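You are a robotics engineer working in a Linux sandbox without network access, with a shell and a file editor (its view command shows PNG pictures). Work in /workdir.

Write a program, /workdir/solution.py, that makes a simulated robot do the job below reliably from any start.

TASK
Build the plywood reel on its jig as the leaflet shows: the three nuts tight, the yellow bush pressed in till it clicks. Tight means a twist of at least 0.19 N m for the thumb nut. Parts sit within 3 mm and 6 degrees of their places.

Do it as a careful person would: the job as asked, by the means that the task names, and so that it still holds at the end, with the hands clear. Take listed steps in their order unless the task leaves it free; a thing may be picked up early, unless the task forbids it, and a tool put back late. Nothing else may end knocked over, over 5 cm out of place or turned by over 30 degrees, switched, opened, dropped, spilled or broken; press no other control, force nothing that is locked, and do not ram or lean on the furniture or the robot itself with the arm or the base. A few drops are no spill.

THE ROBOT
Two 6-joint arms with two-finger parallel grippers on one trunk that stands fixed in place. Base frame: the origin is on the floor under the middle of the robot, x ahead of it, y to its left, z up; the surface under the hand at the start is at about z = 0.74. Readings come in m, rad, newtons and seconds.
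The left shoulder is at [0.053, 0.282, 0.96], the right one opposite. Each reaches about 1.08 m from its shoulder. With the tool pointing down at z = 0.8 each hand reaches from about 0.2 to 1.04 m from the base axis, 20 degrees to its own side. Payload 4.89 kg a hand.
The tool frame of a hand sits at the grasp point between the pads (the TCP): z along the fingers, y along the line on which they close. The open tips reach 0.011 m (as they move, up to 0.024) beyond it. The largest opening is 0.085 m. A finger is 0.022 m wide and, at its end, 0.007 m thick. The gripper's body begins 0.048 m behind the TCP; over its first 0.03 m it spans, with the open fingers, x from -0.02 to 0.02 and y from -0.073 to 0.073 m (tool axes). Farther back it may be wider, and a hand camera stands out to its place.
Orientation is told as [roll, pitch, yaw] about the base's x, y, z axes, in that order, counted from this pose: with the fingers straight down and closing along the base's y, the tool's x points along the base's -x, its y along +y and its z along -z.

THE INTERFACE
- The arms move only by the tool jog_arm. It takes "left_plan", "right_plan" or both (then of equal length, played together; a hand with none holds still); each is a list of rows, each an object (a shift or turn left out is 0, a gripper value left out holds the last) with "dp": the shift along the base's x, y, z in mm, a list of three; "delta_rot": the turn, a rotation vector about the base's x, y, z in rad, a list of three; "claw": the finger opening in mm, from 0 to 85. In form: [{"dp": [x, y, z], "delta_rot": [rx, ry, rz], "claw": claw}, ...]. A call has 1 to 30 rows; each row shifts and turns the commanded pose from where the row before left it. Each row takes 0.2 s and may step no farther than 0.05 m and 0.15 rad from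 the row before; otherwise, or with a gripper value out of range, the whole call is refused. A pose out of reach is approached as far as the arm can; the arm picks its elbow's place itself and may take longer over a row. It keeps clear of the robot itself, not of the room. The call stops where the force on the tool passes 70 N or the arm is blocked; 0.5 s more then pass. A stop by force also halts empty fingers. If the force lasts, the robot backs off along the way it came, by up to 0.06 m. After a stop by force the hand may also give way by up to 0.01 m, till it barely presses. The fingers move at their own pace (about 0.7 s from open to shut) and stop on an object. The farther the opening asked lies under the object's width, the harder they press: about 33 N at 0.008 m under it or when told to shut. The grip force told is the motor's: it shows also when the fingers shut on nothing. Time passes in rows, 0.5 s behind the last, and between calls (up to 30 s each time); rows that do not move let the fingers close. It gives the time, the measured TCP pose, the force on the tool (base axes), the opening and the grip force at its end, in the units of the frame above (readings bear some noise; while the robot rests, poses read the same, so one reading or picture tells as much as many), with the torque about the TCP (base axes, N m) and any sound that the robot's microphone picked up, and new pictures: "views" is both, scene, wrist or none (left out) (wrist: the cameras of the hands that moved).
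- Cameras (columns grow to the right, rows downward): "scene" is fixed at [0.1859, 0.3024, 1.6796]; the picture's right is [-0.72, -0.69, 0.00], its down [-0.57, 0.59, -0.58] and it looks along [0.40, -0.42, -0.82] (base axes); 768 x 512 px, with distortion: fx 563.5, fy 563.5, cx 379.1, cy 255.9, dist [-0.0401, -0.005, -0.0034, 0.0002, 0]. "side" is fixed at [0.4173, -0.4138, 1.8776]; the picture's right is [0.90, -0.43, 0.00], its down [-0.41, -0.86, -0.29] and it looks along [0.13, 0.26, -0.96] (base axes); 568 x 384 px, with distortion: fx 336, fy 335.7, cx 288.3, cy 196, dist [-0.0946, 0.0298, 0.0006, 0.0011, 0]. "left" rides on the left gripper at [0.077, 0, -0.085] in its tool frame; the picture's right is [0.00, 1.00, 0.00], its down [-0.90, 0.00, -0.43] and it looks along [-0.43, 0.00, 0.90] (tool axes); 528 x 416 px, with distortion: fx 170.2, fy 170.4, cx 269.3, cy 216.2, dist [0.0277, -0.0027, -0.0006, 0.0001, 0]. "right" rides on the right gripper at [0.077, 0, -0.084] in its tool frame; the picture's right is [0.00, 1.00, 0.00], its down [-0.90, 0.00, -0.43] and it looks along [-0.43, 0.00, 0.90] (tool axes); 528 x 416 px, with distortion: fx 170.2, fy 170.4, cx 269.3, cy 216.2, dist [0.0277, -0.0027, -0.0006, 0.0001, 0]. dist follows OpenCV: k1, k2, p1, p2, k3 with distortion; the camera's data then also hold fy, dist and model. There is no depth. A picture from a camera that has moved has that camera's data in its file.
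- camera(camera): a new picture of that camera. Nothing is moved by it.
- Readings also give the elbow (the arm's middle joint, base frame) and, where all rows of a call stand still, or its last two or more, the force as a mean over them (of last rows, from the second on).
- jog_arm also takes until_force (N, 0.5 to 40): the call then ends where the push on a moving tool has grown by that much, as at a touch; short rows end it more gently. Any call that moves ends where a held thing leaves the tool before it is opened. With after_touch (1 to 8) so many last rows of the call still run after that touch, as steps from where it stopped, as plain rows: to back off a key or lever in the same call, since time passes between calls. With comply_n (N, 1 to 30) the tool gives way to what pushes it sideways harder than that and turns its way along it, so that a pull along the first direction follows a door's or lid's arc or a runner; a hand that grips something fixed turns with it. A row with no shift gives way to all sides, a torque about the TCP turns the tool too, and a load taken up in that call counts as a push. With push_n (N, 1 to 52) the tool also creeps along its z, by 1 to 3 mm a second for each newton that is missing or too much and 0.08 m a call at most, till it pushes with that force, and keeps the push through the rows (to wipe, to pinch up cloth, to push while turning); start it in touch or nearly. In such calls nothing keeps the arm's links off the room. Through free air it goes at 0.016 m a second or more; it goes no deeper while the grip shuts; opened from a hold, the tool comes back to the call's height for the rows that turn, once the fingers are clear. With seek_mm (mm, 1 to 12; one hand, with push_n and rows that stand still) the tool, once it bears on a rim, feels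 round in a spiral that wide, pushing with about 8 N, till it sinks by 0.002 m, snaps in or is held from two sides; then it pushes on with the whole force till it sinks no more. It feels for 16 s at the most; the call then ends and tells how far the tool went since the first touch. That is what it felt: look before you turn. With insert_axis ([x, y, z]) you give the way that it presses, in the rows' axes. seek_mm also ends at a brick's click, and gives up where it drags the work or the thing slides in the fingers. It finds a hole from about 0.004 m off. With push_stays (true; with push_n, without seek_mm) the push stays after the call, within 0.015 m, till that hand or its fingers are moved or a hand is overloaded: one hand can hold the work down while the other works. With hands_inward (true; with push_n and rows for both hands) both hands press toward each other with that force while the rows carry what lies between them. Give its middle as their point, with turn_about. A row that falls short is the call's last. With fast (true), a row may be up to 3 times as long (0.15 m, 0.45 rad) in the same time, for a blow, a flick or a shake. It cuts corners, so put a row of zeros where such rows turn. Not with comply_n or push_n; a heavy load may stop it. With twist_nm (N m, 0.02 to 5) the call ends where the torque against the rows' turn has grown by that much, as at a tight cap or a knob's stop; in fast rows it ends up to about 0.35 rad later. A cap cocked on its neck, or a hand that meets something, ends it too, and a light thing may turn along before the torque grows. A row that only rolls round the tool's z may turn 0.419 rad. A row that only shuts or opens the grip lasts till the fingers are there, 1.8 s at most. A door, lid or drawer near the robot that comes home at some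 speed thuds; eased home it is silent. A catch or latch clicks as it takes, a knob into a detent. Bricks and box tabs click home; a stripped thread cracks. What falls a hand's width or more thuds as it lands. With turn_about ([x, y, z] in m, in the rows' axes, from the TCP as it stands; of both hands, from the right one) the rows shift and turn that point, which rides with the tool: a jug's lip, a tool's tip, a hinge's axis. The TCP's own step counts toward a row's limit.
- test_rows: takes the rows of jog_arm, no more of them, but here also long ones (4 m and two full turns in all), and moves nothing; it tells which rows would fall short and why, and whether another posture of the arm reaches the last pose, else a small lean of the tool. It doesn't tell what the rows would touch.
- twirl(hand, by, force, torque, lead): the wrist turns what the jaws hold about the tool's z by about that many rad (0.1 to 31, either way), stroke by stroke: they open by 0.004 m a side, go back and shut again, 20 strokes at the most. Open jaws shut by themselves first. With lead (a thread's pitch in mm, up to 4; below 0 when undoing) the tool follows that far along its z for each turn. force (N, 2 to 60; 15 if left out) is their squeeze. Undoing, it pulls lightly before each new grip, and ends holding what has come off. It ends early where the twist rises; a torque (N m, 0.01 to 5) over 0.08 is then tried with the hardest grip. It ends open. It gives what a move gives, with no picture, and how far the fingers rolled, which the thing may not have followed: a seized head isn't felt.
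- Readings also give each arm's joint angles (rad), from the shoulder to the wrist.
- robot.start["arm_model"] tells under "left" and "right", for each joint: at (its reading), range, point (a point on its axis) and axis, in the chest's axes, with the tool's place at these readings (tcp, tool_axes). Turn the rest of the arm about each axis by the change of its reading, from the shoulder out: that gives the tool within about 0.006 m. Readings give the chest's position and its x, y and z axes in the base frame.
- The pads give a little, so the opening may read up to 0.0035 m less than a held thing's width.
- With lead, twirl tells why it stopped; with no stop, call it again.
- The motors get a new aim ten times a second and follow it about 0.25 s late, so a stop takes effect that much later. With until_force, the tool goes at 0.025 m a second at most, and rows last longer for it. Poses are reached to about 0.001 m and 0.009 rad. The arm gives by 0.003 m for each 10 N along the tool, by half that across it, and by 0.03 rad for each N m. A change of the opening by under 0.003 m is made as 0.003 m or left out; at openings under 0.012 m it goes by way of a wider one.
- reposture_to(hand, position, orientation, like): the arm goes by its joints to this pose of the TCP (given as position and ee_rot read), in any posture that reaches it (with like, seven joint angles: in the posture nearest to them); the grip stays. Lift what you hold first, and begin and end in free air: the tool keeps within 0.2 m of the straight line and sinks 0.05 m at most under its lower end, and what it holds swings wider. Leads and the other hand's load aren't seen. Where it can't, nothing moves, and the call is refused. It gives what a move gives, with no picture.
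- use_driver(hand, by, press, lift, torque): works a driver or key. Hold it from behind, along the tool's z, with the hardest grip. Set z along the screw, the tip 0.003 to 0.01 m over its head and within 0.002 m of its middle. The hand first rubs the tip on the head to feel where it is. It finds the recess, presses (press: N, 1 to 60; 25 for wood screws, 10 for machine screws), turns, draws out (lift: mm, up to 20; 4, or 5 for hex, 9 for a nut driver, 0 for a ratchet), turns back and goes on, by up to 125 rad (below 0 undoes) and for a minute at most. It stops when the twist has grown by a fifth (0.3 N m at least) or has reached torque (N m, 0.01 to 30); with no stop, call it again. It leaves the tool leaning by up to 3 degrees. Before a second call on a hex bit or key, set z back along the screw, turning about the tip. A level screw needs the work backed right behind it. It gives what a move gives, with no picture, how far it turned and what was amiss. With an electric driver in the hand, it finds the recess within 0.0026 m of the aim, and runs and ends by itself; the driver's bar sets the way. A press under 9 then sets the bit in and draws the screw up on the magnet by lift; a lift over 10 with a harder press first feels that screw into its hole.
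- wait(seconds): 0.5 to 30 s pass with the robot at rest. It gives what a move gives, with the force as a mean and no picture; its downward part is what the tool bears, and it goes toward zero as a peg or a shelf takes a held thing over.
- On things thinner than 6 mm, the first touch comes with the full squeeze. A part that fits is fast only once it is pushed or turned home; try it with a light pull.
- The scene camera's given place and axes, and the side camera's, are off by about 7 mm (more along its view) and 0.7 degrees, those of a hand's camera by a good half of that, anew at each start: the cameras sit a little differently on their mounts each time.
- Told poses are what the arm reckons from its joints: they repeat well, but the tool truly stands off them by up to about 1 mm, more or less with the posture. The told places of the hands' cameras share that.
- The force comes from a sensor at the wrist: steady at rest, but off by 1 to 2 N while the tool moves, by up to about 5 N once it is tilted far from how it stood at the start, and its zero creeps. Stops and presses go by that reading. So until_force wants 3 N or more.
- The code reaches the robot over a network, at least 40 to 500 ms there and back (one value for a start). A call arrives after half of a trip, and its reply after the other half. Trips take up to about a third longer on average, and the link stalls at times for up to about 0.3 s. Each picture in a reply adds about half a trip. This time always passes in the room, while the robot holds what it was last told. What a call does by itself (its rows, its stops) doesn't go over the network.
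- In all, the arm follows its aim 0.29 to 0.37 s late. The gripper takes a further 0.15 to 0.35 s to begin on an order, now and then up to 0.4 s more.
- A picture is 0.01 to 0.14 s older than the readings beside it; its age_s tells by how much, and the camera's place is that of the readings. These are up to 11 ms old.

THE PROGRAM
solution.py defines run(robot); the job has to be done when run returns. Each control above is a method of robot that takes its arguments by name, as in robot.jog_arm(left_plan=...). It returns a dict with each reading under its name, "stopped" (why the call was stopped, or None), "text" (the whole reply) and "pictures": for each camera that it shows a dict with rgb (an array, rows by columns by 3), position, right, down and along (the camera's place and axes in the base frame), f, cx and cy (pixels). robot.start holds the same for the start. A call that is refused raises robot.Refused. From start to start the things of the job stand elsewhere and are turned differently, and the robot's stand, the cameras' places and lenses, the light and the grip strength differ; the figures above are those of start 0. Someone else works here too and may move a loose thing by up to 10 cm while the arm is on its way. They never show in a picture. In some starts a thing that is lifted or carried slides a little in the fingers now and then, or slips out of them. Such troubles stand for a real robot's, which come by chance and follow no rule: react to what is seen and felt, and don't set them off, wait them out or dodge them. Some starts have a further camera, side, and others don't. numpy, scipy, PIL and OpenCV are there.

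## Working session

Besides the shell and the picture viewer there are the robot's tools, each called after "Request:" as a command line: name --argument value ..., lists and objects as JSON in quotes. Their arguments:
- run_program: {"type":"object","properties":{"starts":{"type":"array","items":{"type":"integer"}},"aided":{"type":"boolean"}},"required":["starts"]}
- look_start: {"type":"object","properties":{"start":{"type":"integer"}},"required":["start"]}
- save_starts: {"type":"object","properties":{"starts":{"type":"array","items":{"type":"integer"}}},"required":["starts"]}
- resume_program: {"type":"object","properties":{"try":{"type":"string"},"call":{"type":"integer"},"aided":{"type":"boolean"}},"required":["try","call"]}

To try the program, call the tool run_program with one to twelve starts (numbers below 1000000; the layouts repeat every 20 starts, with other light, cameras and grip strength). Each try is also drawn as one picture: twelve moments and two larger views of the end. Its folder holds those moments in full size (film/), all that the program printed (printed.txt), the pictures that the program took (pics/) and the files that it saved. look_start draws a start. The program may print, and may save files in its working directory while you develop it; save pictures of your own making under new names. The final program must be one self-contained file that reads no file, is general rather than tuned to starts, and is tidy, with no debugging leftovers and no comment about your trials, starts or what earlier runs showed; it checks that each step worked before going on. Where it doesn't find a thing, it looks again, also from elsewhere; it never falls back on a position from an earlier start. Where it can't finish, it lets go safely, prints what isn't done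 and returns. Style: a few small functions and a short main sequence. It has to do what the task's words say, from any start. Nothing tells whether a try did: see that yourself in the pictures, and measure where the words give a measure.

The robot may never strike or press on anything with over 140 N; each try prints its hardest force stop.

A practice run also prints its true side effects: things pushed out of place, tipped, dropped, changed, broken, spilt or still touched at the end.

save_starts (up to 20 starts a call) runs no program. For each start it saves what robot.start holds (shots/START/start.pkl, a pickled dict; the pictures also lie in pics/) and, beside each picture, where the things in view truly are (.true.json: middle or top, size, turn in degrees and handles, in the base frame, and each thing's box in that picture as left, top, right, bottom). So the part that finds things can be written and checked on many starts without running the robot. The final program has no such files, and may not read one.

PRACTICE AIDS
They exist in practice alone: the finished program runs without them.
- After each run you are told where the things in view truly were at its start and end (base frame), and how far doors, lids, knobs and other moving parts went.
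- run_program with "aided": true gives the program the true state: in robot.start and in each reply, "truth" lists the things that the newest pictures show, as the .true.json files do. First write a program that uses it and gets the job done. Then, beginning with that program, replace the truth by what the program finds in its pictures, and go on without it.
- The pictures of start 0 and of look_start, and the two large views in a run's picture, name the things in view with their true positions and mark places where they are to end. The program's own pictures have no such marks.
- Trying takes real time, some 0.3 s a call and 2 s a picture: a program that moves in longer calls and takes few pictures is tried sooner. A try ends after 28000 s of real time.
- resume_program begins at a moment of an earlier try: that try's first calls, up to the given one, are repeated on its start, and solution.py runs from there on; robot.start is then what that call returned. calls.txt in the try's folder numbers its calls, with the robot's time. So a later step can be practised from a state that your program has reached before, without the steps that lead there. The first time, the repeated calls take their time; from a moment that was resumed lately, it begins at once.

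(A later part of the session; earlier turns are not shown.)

```bash
cd /workdir && ls -la && ls tmp runs && cat solution.py
```

```text
total 36
drwxr-xr-x  7 agent agent 4096 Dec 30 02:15 .
drwxr-xr-x 22 root  root  4096 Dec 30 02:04 ..
drwxr-xr-x  2 agent agent 4096 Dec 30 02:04 pics
drwxr-xr-x 15 agent agent 4096 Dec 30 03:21 runs
drwxr-xr-x 22 agent agent 4096 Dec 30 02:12 shots
-rw-r--r--  1 agent agent 2695 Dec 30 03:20 solution.py
drwxr-xr-x  3 agent agent 4096 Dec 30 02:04 start0
drwxr-xr-x  2 agent agent 4096 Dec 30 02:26 tmp
runs:
002_start1
003_start0
004_start0
005_start0
006_start0
007_start0
008_start0
009_start21
009_start22
009_start25
009_start27
009_start33
009_start35

tmp:
all_scene.png
calR.pkl
devarm.py
g1.py
g2.py
g3.py
g4.py
g5.py
leaf.png
m.png
mont.py
tab.py
vis.py
import numpy as np, pickle
from scipy.spatial.transform import Rotation as Rot
R0=np.diag([-1.,1,-1])
class Arm:
    def __init__(s,robot,side):
        s.r=robot; s.side=side; s.read(robot.start)
    def read(s,rep):
        s.rep=rep
        s.p=np.array(rep[s.side+'_position']); s.R=Rot.from_euler('xyz',rep[s.side+'_ee_rot']).as_matrix()@R0
    def go(s,p,rpy=(0,0,0),claw=None,views='none',step=0.04,still=0,**kw):
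        R=Rot.from_euler('xyz',rpy).as_matrix()@R0
        d=np.array(p)-s.p; w=Rot.from_matrix(R@s.R.T).as_rotvec()
        n=int(max(1,np.ceil(np.linalg.norm(d)/step),np.ceil(np.linalg.norm(w)/0.14)))
        row={'dp':list(d/n*1000),'delta_rot':list(w/n)}
        if claw is not None: row['claw']=claw
        rep=s.r.jog_arm(**{s.side+'_plan':[row]*n+[{}]*still},views=views,**kw)
        s.read(rep)
        print(s.side,'aim',np.round(p,4),np.round(rpy,3),'got',s.p,rep[s.side+'_ee_rot'],rep['stopped'],'t',rep['time'],'F',rep[s.side+'_wrist_force'],rep[s.side+'_opening'],rep[s.side+'_finger_force'])
        return rep
    def jog(s,rows,views='none',**kw):
        rep=s.r.jog_arm(**{s.side+'_plan':rows},views=views,**kw); s.read(rep)
        print(s.side,'jog',rows[0],len(rows),kw,'got',s.p,rep[s.side+'_ee_rot'],rep['stopped'],'t',rep['time'],'F',rep[s.side+'_wrist_force'],rep[s.side+'_opening'],rep[s.side+'_finger_force'])
        return rep
def run(robot):
    T={}
    for t in robot.start['truth']: T.setdefault(t['name'],[]).append(np.array(t['centre']))
    L,R=Arm(robot,'left'),Arm(robot,'right')
    j=T['lower reel flange'][0][:2]; u=T['upper reel flange'][0][:2]
    log=[]
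    def shot(tag,a,p,rpy=(0,0,0),claw=None):
        rep=a.go(p,rpy,claw,'wrist',still=1,step=0.048); log.append((tag,a.side,rep))
    def roll(tag,a,ang):
        n=int(np.ceil(abs(ang)/0.41))
        rep=a.jog([{'delta_rot':list(-a.R[:,2]*ang/n)}]*n+[{}],views='wrist'); log.append((tag,a.side,rep))
    shot('survey',L,[0.66,0.27,1.06]); shot('survey',R,[0.66,-0.33,1.06])
    for a in (R,L):
        shot('cal',a,[*j,0.99])
        shot('cal',a,[j[0]-0.05,j[1],0.93],(0,-0.3,0))
        shot('cal',a,[*j,0.92])
        roll('cal',a,-1.9); roll('cal',a,3.8); a.jog([{'delta_rot':list(a.R[:,2]*0.38)}]*5)
        if a is R:
            shot('upper',R,[*u,0.92]); shot('upper',R,[*u,0.82])
            n=T['thumb nut'][0][:2]; R.go([*n,0.92]); shot('nut',R,[*n,0.81]); R.go([*n,0.95]); R.go([0.5,-0.5,1.05])
    s=np.mean(T['barrel stave'],0)
    shot('rack',L,[s[0]+0.0,s[1],0.95]); shot('rack',L,[s[0]+0.09,s[1],0.95])
    t=T['arbor tube'][0][:2]; shot('tube',L,[*t,0.89])
    b=T['arbor bush'][0][:2]; shot('bush',L,[*b,0.88])
    pickle.dump(log,open('log.pkl','wb'))
```

```bash
cd /workdir && cat tmp/vis.py tmp/g5.py tmp/devarm.py tmp/mont.py
```

```text
import numpy as np, cv2, pickle
from scipy.spatial.transform import Rotation as Rot
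from scipy.optimize import least_squares
from scipy.ndimage import map_coordinates
R0=np.diag([-1.,1,-1])
def rot(v): return Rot.from_rotvec(v).as_matrix()
class View:
    def __init__(s,rep,side):
        p=rep['pictures'][side]; s.pic=p; s.rgb=p['rgb'].astype(np.float32); s.side=side
        s.tp=np.array(rep[side+'_position']); s.tR=Rot.from_euler('xyz',rep[side+'_ee_rot']).as_matrix()@R0
        s.c0=np.array(p['position']); s.A0=Rot.from_matrix(np.column_stack([p['right'],p['down'],p['along']])).as_matrix()
    def pose(s,cal):
        return s.c0+s.A0@cal[:3], s.A0@rot(cal[3:6])
    def project(s,P,cal):
        c,A=s.pose(cal); q=(P-c)@A; x,y=q[...,0]/q[...,2],q[...,1]/q[...,2]
        k1,k2,p1,p2,k3=s.pic['dist']; r=x*x+y*y; g=1+r*(k1+r*(k2+r*k3))
        u=x*g+2*p1*x*y+p2*(r+2*x*x); v=y*g+p1*(r+2*y*y)+2*p2*x*y
        return np.stack([u*s.pic['f']+s.pic['cx'],v*s.pic['fy']+s.pic['cy']],-1)
    def ortho(s,cal,c,z,half,res):
        g=np.arange(-half,half,res); X,Y=np.meshgrid(g,g,indexing='ij')
        P=np.stack([c[0]+X,c[1]+Y,np.full_like(X,z)],-1); uv=s.project(P,cal).astype(np.float32)
        return cv2.remap(s.pic['rgb'],uv[...,0],uv[...,1],cv2.INTER_CUBIC)
import sys; sys.path.insert(0,'tmp')
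from vis import *
np.set_printoptions(suppress=True,linewidth=200)
exec(open('tmp/g1.py').read().split("j=np.array")[1].split("x=np.r_[j")[0].join(["j=np.array",""]))
log=pickle.load(open('runs/004_start0/log.pkl','rb'))+[x for i,x in enumerate(pickle.load(open('runs/005_start0/log.pkl','rb'))) if i in(0,8,9,10,13,14,15)]+[('right',r) for r in pickle.load(open('runs/003_start0/log.pkl','rb'))[:4]]
def model(x):
    c=np.array([x[0],x[1],x[2]])
    return [(c+x[13]*U,U,-1),(c+x[3]*Ug,Ug,1),(c+x[4]*Ug,Ug,-1),(c+x[5]*U[::4],U[::4],1)]
for side in ('right','left'):
  for gam in (1,2.2):
   for fixR in (0,1):
    V=[View(r,s) for s,r in log if s==side]
    x=np.r_[j,0.763,0.075,0.064,0.016,np.zeros(6),0,0.124]
    for rng in (6,4,2,1.5):
        obs=[]
        for v in V:
            ch=(v.rgb[...,0]/255)**gam*255
            for k,(P,N,pol) in enumerate(model(x)):
                if rng>3 and k: continue
                e,m,g=edges(v,x[6:12],P,N,rng,ch,pol)
                d=P-v.c0
                ok=(g>15)&((d*N).sum(1)*pol<0.0)
                obs.append((v,k,ok,e,m))
        def res(x):
            M=model(x)
            return np.concatenate([((v.project(M[k][0][ok],x[6:12])-e[ok])*m[ok]).sum(1)-x[12]*M[k][2] for v,k,ok,e,m in obs]+[x[6:9]/0.01,x[9:12]/0.02,(x[3:6]-[.075,.062,.017])/0.01,x[12:13],(x[13:]-0.124)*(1e6 if fixR else 1)])
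        r=least_squares(res,x,loss='cauchy',f_scale=0.25,x_scale=np.r_[[0.001]*12,0.1,0.001]); x=r.x
    print(side,gam,np.round(x*1000,2),round(np.median(abs(r.fun)),3),len(r.fun))
import numpy as np, pickle
from scipy.spatial.transform import Rotation as Rot
R0=np.diag([-1.,1,-1])
class Arm:
    def __init__(s,robot,side):
        s.r=robot; s.side=side; s.read(robot.start)
    def read(s,rep):
        s.rep=rep
        s.p=np.array(rep[s.side+'_position']); s.R=Rot.from_euler('xyz',rep[s.side+'_ee_rot']).as_matrix()@R0
    def go(s,p,rpy=(0,0,0),claw=None,views='none',step=0.04,still=0,**kw):
        R=Rot.from_euler('xyz',rpy).as_matrix()@R0
        d=np.array(p)-s.p; w=Rot.from_matrix(R@s.R.T).as_rotvec()
        n=int(max(1,np.ceil(np.linalg.norm(d)/step),np.ceil(np.linalg.norm(w)/0.14)))
        row={'dp':list(d/n*1000),'delta_rot':list(w/n)}
        if claw is not None: row['claw']=claw
        rep=s.r.jog_arm(**{s.side+'_plan':[row]*n+[{}]*still},views=views,**kw)
        s.read(rep)
        print(s.side,'aim',np.round(p,4),np.round(rpy,3),'got',s.p,rep[s.side+'_ee_rot'],rep['stopped'],'t',rep['time'],'F',rep[s.side+'_wrist_force'],rep[s.side+'_opening'],rep[s.side+'_finger_force'])
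        return rep
    def jog(s,rows,views='none',**kw):
        rep=s.r.jog_arm(**{s.side+'_plan':rows},views=views,**kw); s.read(rep)
        print(s.side,'jog',rows[0],len(rows),kw,'got',s.p,rep[s.side+'_ee_rot'],rep['stopped'],'t',rep['time'],'F',rep[s.side+'_wrist_force'],rep[s.side+'_opening'],rep[s.side+'_finger_force'])
        return rep
import sys, cv2, numpy as np
# usage: mont.py out cols scale [crop=x0,y0,x1,y1] files...
out,cols,scale=sys.argv[1],int(sys.argv[2]),float(sys.argv[3]); fs=sys.argv[4:]
crop=None
if fs[0].startswith('crop='): crop=[int(v) for v in fs[0][5:].split(',')]; fs=fs[1:]
ims=[]
for f in fs:
    im=cv2.imread(f)
    if crop: im=im[crop[1]:crop[3],crop[0]:crop[2]]
    im=cv2.resize(im,None,fx=scale,fy=scale,interpolation=cv2.INTER_CUBIC if scale>1 else cv2.INTER_AREA)
    cv2.putText(im,f.split('/')[-1][:-4],(3,14),0,0.5,(0,0,255),1); ims.append(im)
H=max(i.shape[0] for i in ims); W=max(i.shape[1] for i in ims)
ims=[np.pad(i,((0,H-i.shape[0]),(0,W-i.shape[1]),(0,0))) for i in ims]
while len(ims)%cols: ims.append(np.zeros_like(ims[0]))
cv2.imwrite(out,np.vstack([np.hstack(ims[i:i+cols]) for i in range(0,len(ims),cols)]))
```

View /workdir/start0/pics/000_scene.png

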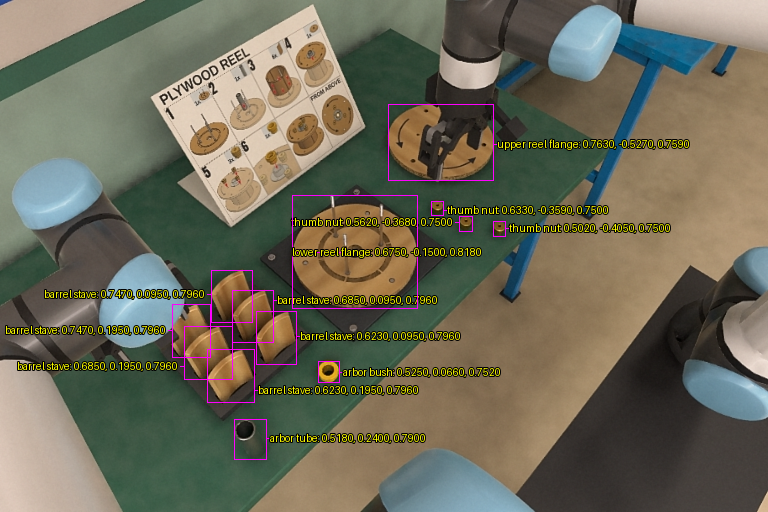

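```bash
cd /workdir && ls runs/009_start21 runs/009_start21/pics && python3 - <<'E'
import pickle
for s in (21,22,25,27,33,35):
    log=pickle.load(open(f'runs/009_start{s}/log.pkl','rb'))
    print(s,len(log),[ (t,sd[0]) for t,sd,r in log][:20])
r=log[0][2]
print(r.keys()); print(r['text']); 
for t in r['truth']: print(t)
print({k:v for k,v in r['pictures']['left'].items() if k!='rgb'})
E
python3 tmp/mont.py tmp/m.png 4 0.9 runs/009_start*/pics/001_left.png runs/009_start*/pics/002_right.png
```

```text
runs/009_start21:
calls.txt
film
film.png
log.pkl
pics
printed.txt
solution.py

runs/009_start21/pics:
000_left.json
000_left.png
000_right.json
000_right.png
000_scene.json
000_scene.png
000_side.json
000_side.png
001_left.json
001_left.png
002_right.json
002_right.png
003_right.json
003_right.png
005_right.json
005_right.png
006_right.json
006_right.png
007_right.json
007_right.png
009_right.json
009_right.png
012_right.json
012_right.png
013_right.json
013_right.png
016_right.json
016_right.png
020_left.json
020_left.png
021_left.json
021_left.png
022_left.json
022_left.png
024_left.json
024_left.png
025_left.json
025_left.png
028_left.json
028_left.png
029_left.json
029_left.png
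031_left.json
031_left.png
032_left.json
032_left.png
21 19 [('survey', 'l'), ('survey', 'r'), ('cal', 'r'), ('cal', 'r'), ('cal', 'r'), ('cal', 'r'), ('cal', 'r'), ('upper', 'r'), ('upper', 'r'), ('nut', 'r'), ('cal', 'l'), ('cal', 'l'), ('cal', 'l'), ('cal', 'l'), ('cal', 'l'), ('rack', 'l'), ('rack', 'l'), ('tube', 'l'), ('bush', 'l')]
22 19 [('survey', 'l'), ('survey', 'r'), ('cal', 'r'), ('cal', 'r'), ('cal', 'r'), ('cal', 'r'), ('cal', 'r'), ('upper', 'r'), ('upper', 'r'), ('nut', 'r'), ('cal', 'l'), ('cal', 'l'), ('cal', 'l'), ('cal', 'l'), ('cal', 'l'), ('rack', 'l'), ('rack', 'l'), ('tube', 'l'), ('bush', 'l')]
25 19 [('survey', 'l'), ('survey', 'r'), ('cal', 'r'), ('cal', 'r'), ('cal', 'r'), ('cal', 'r'), ('cal', 'r'), ('upper', 'r'), ('upper', 'r'), ('nut', 'r'), ('cal', 'l'), ('cal', 'l'), ('cal', 'l'), ('cal', 'l'), ('cal', 'l'), ('rack', 'l'), ('rack', 'l'), ('tube', 'l'), ('bush', 'l')]
27 19 [('survey', 'l'), ('survey', 'r'), ('cal', 'r'), ('cal', 'r'), ('cal', 'r'), ('cal', 'r'), ('cal', 'r'), ('upper', 'r'), ('upper', 'r'), ('nut', 'r'), ('cal', 'l'), ('cal', 'l'), ('cal', 'l'), ('cal', 'l'), ('cal', 'l'), ('rack', 'l'), ('rack', 'l'), ('tube', 'l'), ('bush', 'l')]
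33 19 [('survey', 'l'), ('survey', 'r'), ('cal', 'r'), ('cal', 'r'), ('cal', 'r'), ('cal', 'r'), ('cal', 'r'), ('upper', 'r'), ('upper', 'r'), ('nut', 'r'), ('cal', 'l'), ('cal', 'l'), ('cal', 'l'), ('cal', 'l'), ('cal', 'l'), ('rack', 'l'), ('rack', 'l'), ('tube', 'l'), ('bush', 'l')]
35 19 [('survey', 'l'), ('survey', 'r'), ('cal', 'r'), ('cal', 'r'), ('cal', 'r'), ('cal', 'r'), ('cal', 'r'), ('upper', 'r'), ('upper', 'r'), ('nut', 'r'), ('cal', 'l'), ('cal', 'l'), ('cal', 'l'), ('cal', 'l'), ('cal', 'l'), ('rack', 'l'), ('rack', 'l'), ('tube', 'l'), ('bush', 'l')]
dict_keys(['stopped', 'text', 'time', 'left_position', 'left_ee_rot', 'left_wrist_force', 'left_moment', 'left_opening', 'left_finger_force', 'left_joint angles', 'left_elbow', 'right_position', 'right_ee_rot', 'right_wrist_force', 'right_moment', 'right_opening', 'right_finger_force', 'right_joint angles', 'right_elbow', "left joints allow a turn about the tool's z of", 'chest position', 'chest axes', 'truth', 'pictures'])
time: 1.8
left_position: [0.6596, 0.2702, 1.0597]
left_ee_rot: [0.0, -0.002, -0.002]
left_wrist_force: [-0.3, 0.1, -0.3]
left_moment: [-0.01, -0.03, 0.0]
left_opening: 0.0853
left_finger_force: 0.0
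left_joint angles: [0.026, 0.279, 0.0, 1.464, 1.745, 1.571, 0.024]
left_elbow: [0.1769, 0.4098, 1.3689]
right_position: [0.672, -0.2646, 1.0447]
right_ee_rot: [0.0, 0.0, -0.002]
right_wrist_force: [0.2, -0.3, -0.6]
right_moment: [0.06, 0.03, -0.01]
right_opening: 0.0853
right_finger_force: 0.2
right_joint angles: [0.035, 0.318, 0.0, 1.452, 1.77, 1.571, 0.037]
right_elbow: [0.192, -0.4081, 1.364]
left joints allow a turn about the tool's z of: [2.967, -2.967]
chest position: [-0.0002, 0.0001, 0.9599]
chest axes: [[1.0, -0.0001, 0.0], [0.0001, 1.0, 0.0], [0.0, 0.0, 1.0]]
{'name': 'barrel stave', 'centre': [0.723, 0.295, 0.796], 'size': [0.018, 0.071, 0.1], 'yaw': 0.0, 'tilt': 0, 'foot_top_z': [0.746, 0.846]}
{'name': 'barrel stave', 'centre': [0.723, 0.195, 0.796], 'size': [0.018, 0.071, 0.1], 'yaw': 0.0, 'tilt': 0, 'foot_top_z': [0.746, 0.846]}
{'name': 'barrel stave', 'centre': [0.785, 0.295, 0.796], 'size': [0.018, 0.071, 0.1], 'yaw': 0.0, 'tilt': 0, 'foot_top_z': [0.746, 0.846]}
{'name': 'barrel stave', 'centre': [0.785, 0.195, 0.796], 'size': [0.018, 0.071, 0.1], 'yaw': 0.0, 'tilt': 0, 'foot_top_z': [0.746, 0.846]}
{'name': 'barrel stave', 'centre': [0.847, 0.295, 0.796], 'size': [0.018, 0.071, 0.1], 'yaw': 0.0, 'tilt': 0, 'foot_top_z': [0.746, 0.846]}
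{'name': 'barrel stave', 'centre': [0.847, 0.195, 0.796], 'size': [0.018, 0.071, 0.1], 'yaw': 0.0, 'tilt': 0, 'foot_top_z': [0.746, 0.846]}
{'name': 'arbor tube', 'centre': [0.791, 0.107, 0.79], 'size': [0.032, 0.032, 0.099], 'yaw': -66.0, 'tilt': 0, 'foot_top_z': [0.74, 0.839]}
{'name': 'upper reel flange', 'centre': [0.841, -0.334, 0.759], 'size': [0.248, 0.248, 0.038], 'yaw': -171.0, 'tilt': 0, 'foot_top_z': [0.74, 0.778]}
{'name': 'thumb nut', 'centre': [0.6, -0.085, 0.75], 'size': [0.025, 0.025, 0.021], 'yaw': -176.0, 'tilt': 0, 'foot_top_z': [0.74, 0.761]}
{'name': 'thumb nut', 'centre': [0.637, -0.273, 0.75], 'size': [0.025, 0.025, 0.021], 'yaw': 64.0, 'tilt': 0, 'foot_top_z': [0.74, 0.761]}
{'name': 'thumb nut', 'centre': [0.657, -0.359, 0.75], 'size': [0.025, 0.025, 0.021], 'yaw': 10.0, 'tilt': 0, 'foot_top_z': [0.74, 0.761]}
{'name': 'arbor bush', 'centre': [0.637, 0.343, 0.752], 'size': [0.036, 0.036, 0.025], 'yaw': 178.0, 'tilt': 0, 'foot_top_z': [0.74, 0.765]}
{'name': 'lower reel flange', 'centre': [0.775, -0.05, 0.818], 'size': [0.248, 0.248, 0.136], 'yaw': -90.0, 'tilt': 0, 'foot_top_z': [0.75, 0.886]}
{'position': array([0.5828, 0.2701, 1.144 ]), 'right': array([ 1.e-03,  1.e+00, -3.e-04]), 'down': array([ 9.020e-01, -7.000e-04,  4.317e-01]), 'along': array([ 4.317e-01, -7.000e-04, -9.020e-01]), 'f': 170.2, 'cx': 269.3, 'cy': 216.2, 'fy': 170.4, 'dist': array([ 0.0277, -0.0027, -0.0006,  0.0001,  0.    ]), 'model': 'radial', 'age_s': 0.11}
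```

View /workdir/tmp/m.png

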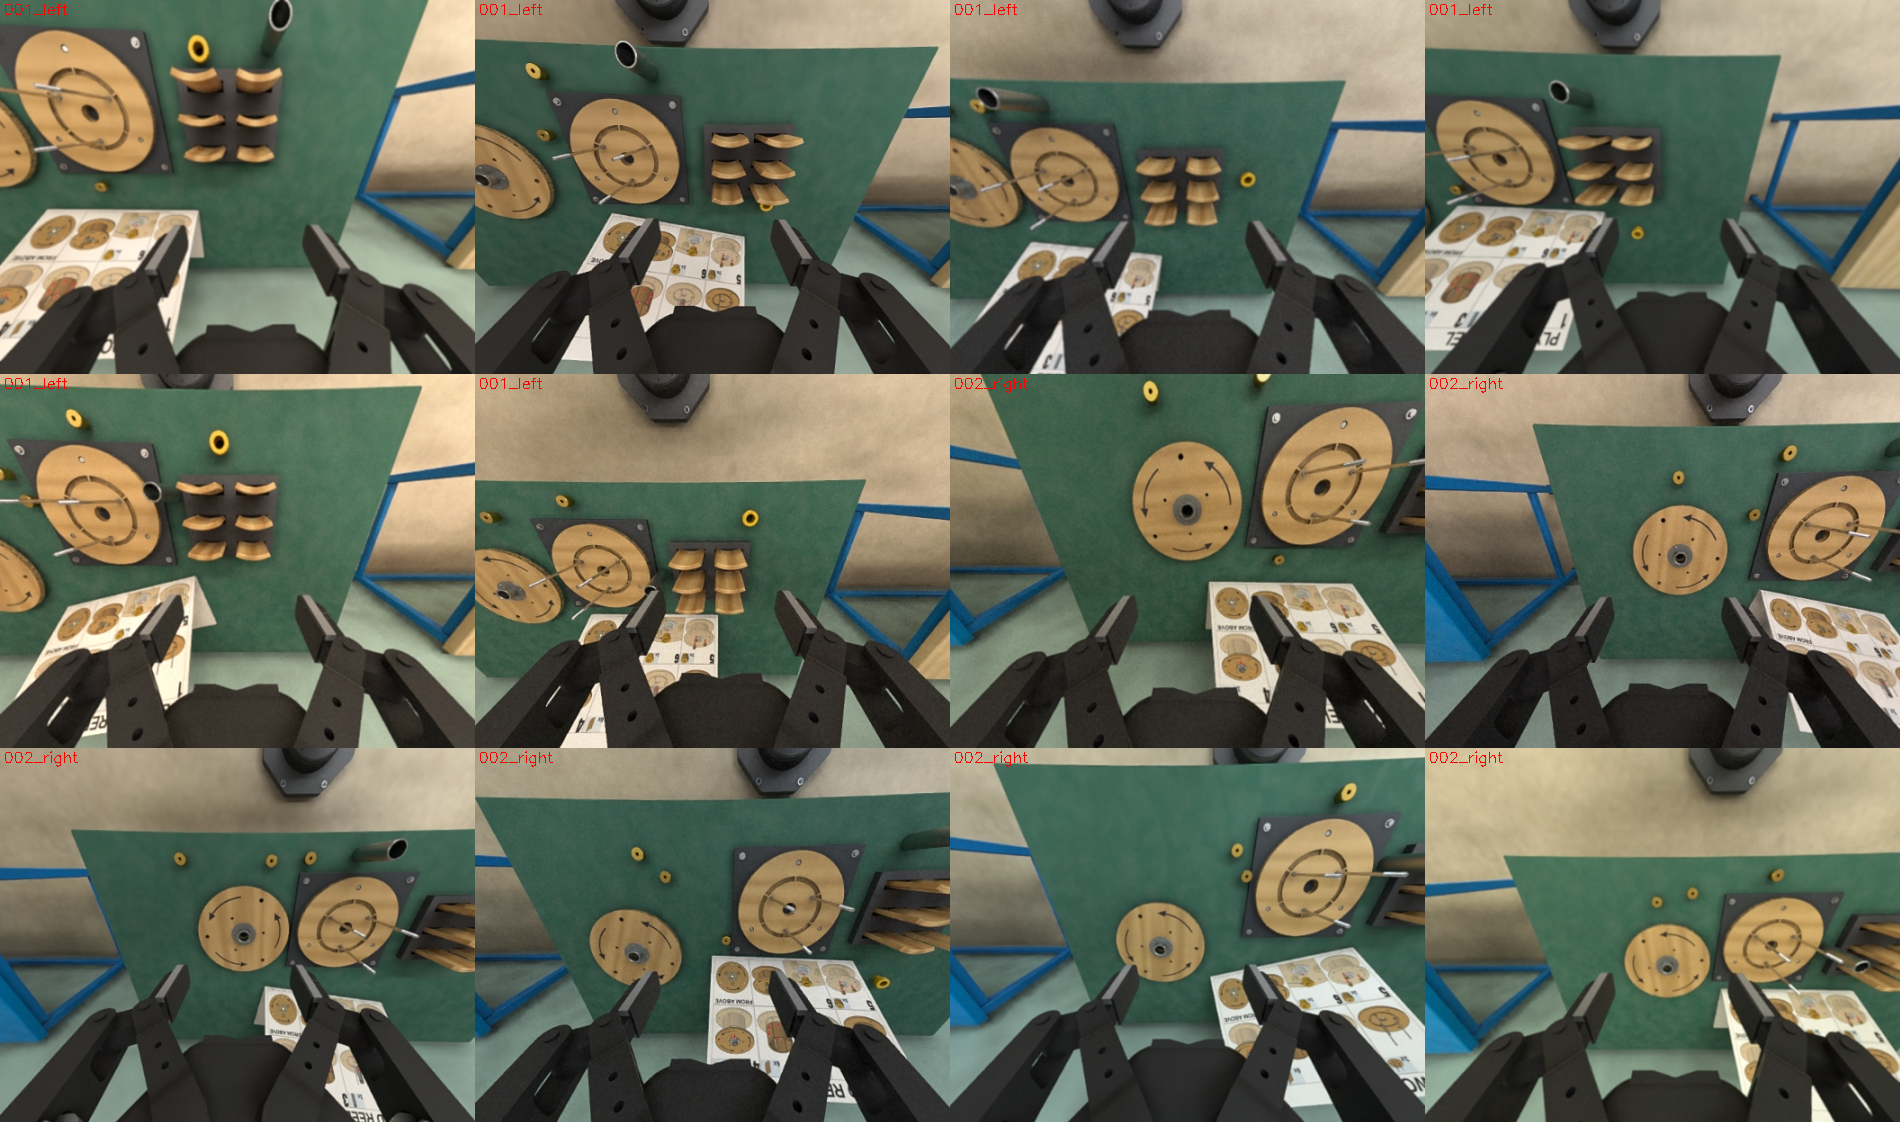

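```bash
cd /workdir && d=runs/009_start27/pics && python3 tmp/mont.py tmp/m.png 4 0.9 $d/003_right.png $d/005_right.png $d/006_right.png $d/007_right.png $d/012_right.png $d/013_right.png $d/016_right.png $d/028_left.png $d/029_left.png $d/031_left.png $d/032_left.png  $d/025_left.png; ls $d | grep png | tr '\n' ' '; ls runs/006_start0/pics | grep png | tr '\n' ' ';  ls runs/008_start0/pics | grep png | tr '\n' ' '
```

```text
000_left.png 000_right.png 000_scene.png 000_side.png 001_left.png 002_right.png 003_right.png 005_right.png 006_right.png 007_right.png 009_right.png 011_right.png 013_right.png 015_right.png 019_left.png 021_left.png 022_left.png 023_left.png 025_left.png 027_left.png 029_left.png 030_left.png 031_left.png 000_left.png 000_right.png 000_scene.png 000_side.png 009_left.png 010_left.png 013_left.png 019_left.png 024_left.png 025_left.png 028_left.png 036_left.png 041_left.png 042_left.png 045_left.png 052_left.png 056_left.png 058_left.png 061_left.png 068_left.png 072_left.png 073_left.png 076_left.png 083_left.png 086_left.png 087_left.png 090_left.png 097_left.png 100_left.png 101_left.png 104_left.png 107_left.png 111_right.png 112_right.png 113_right.png 114_right.png 116_right.png 118_right.png 119_right.png 122_right.png 125_right.png 129_right.png 130_right.png 131_right.png 133_right.png 136_right.png 139_right.png 142_right.png 144_right.png [ WARN:0@0.055] global loadsave.cpp:275 findDecoder imread_('runs/009_start27/pics/012_right.png'): can't open/read file: check file path/integrity
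Traceback (most recent call last):
  File "/workdir/tmp/mont.py", line 10, in <module>
    im=cv2.resize(im,None,fx=scale,fy=scale,interpolation=cv2.INTER_CUBIC if scale>1 else cv2.INTER_AREA)
cv2.error: OpenCV(4.12.0) /io/opencv/modules/imgproc/src/resize.cpp:4208: error: (-215:Assertion failed) !ssize.empty() in function 'resize'
```

View /workdir/tmp/m.png

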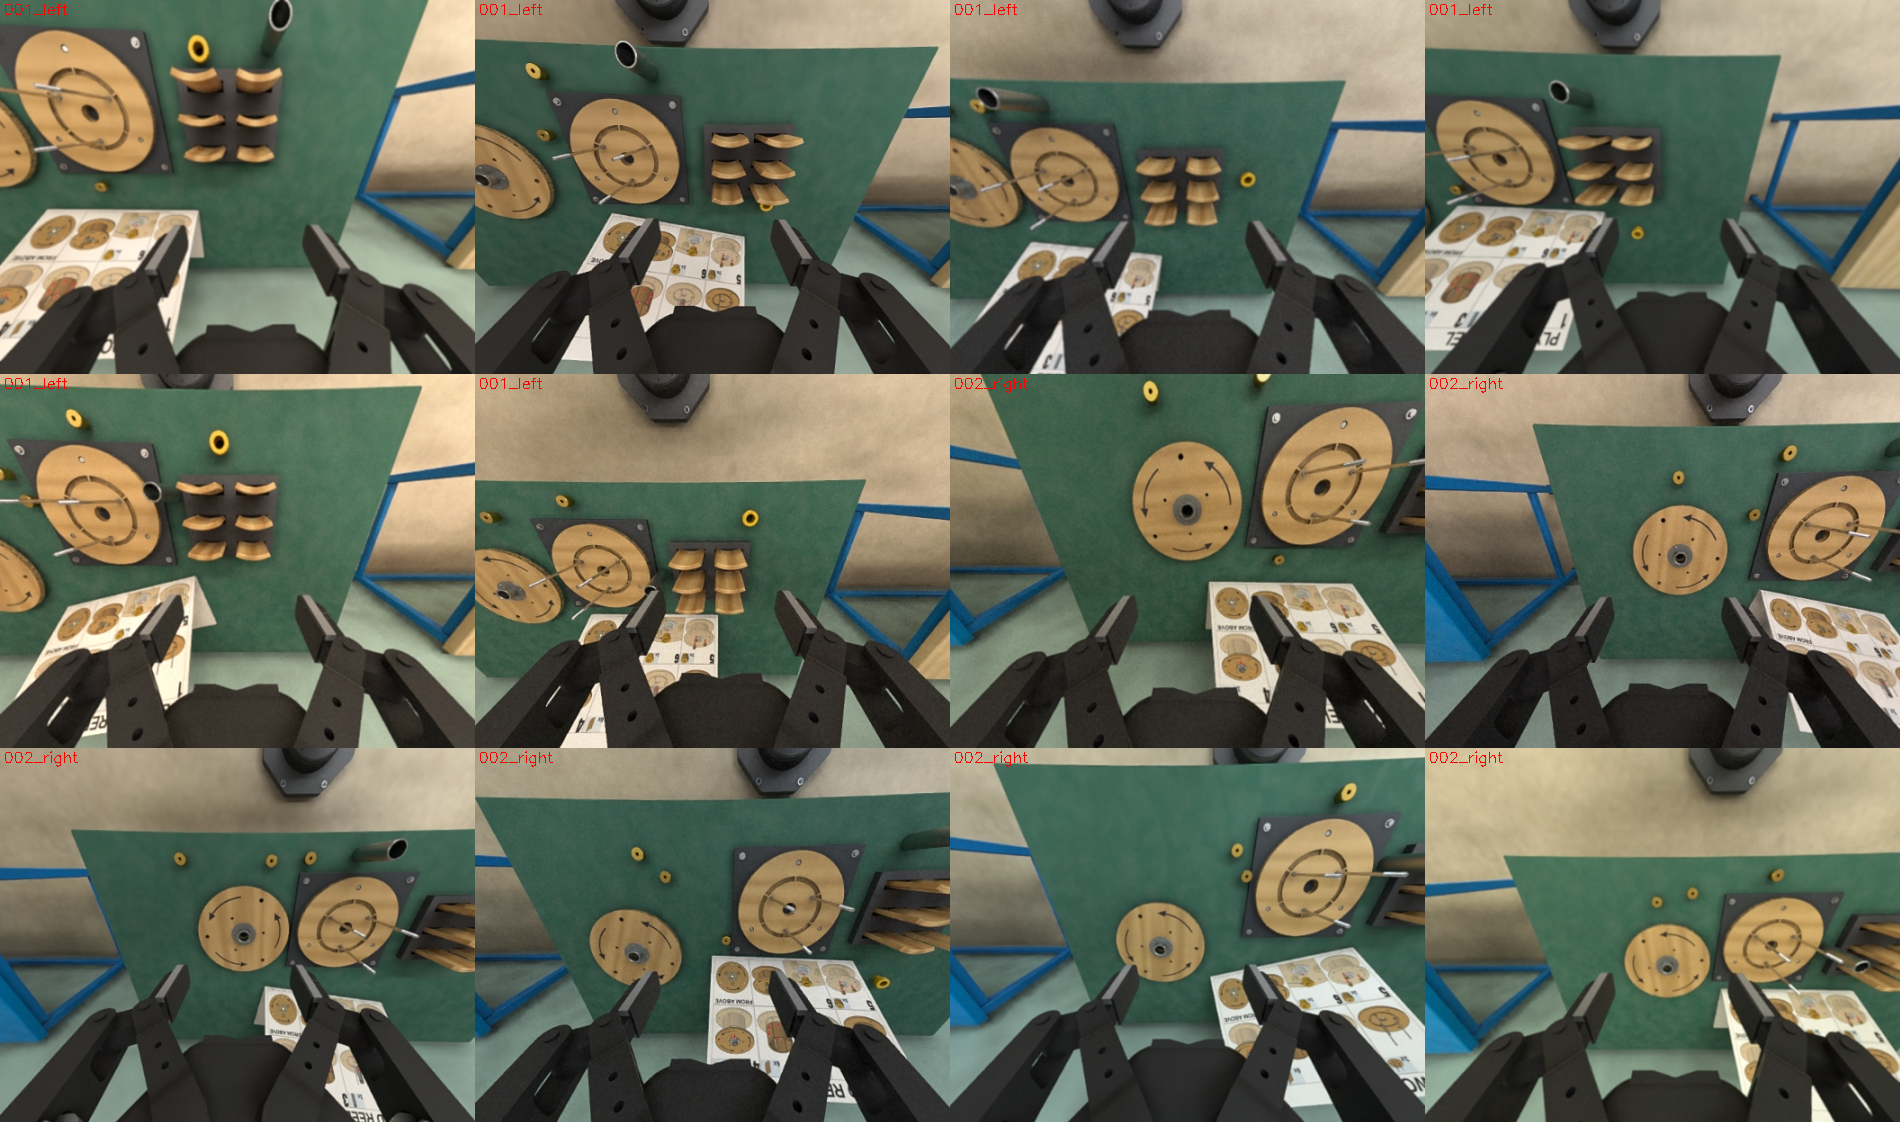

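```bash
cd /workdir && d=runs/009_start27/pics && python3 tmp/mont.py tmp/m.png 4 0.9 $d/003_right.png $d/005_right.png $d/006_right.png $d/007_right.png $d/011_right.png $d/013_right.png $d/015_right.png $d/027_left.png $d/029_left.png $d/030_left.png $d/031_left.png  $d/025_left.png && echo ok
```

```text
ok
```

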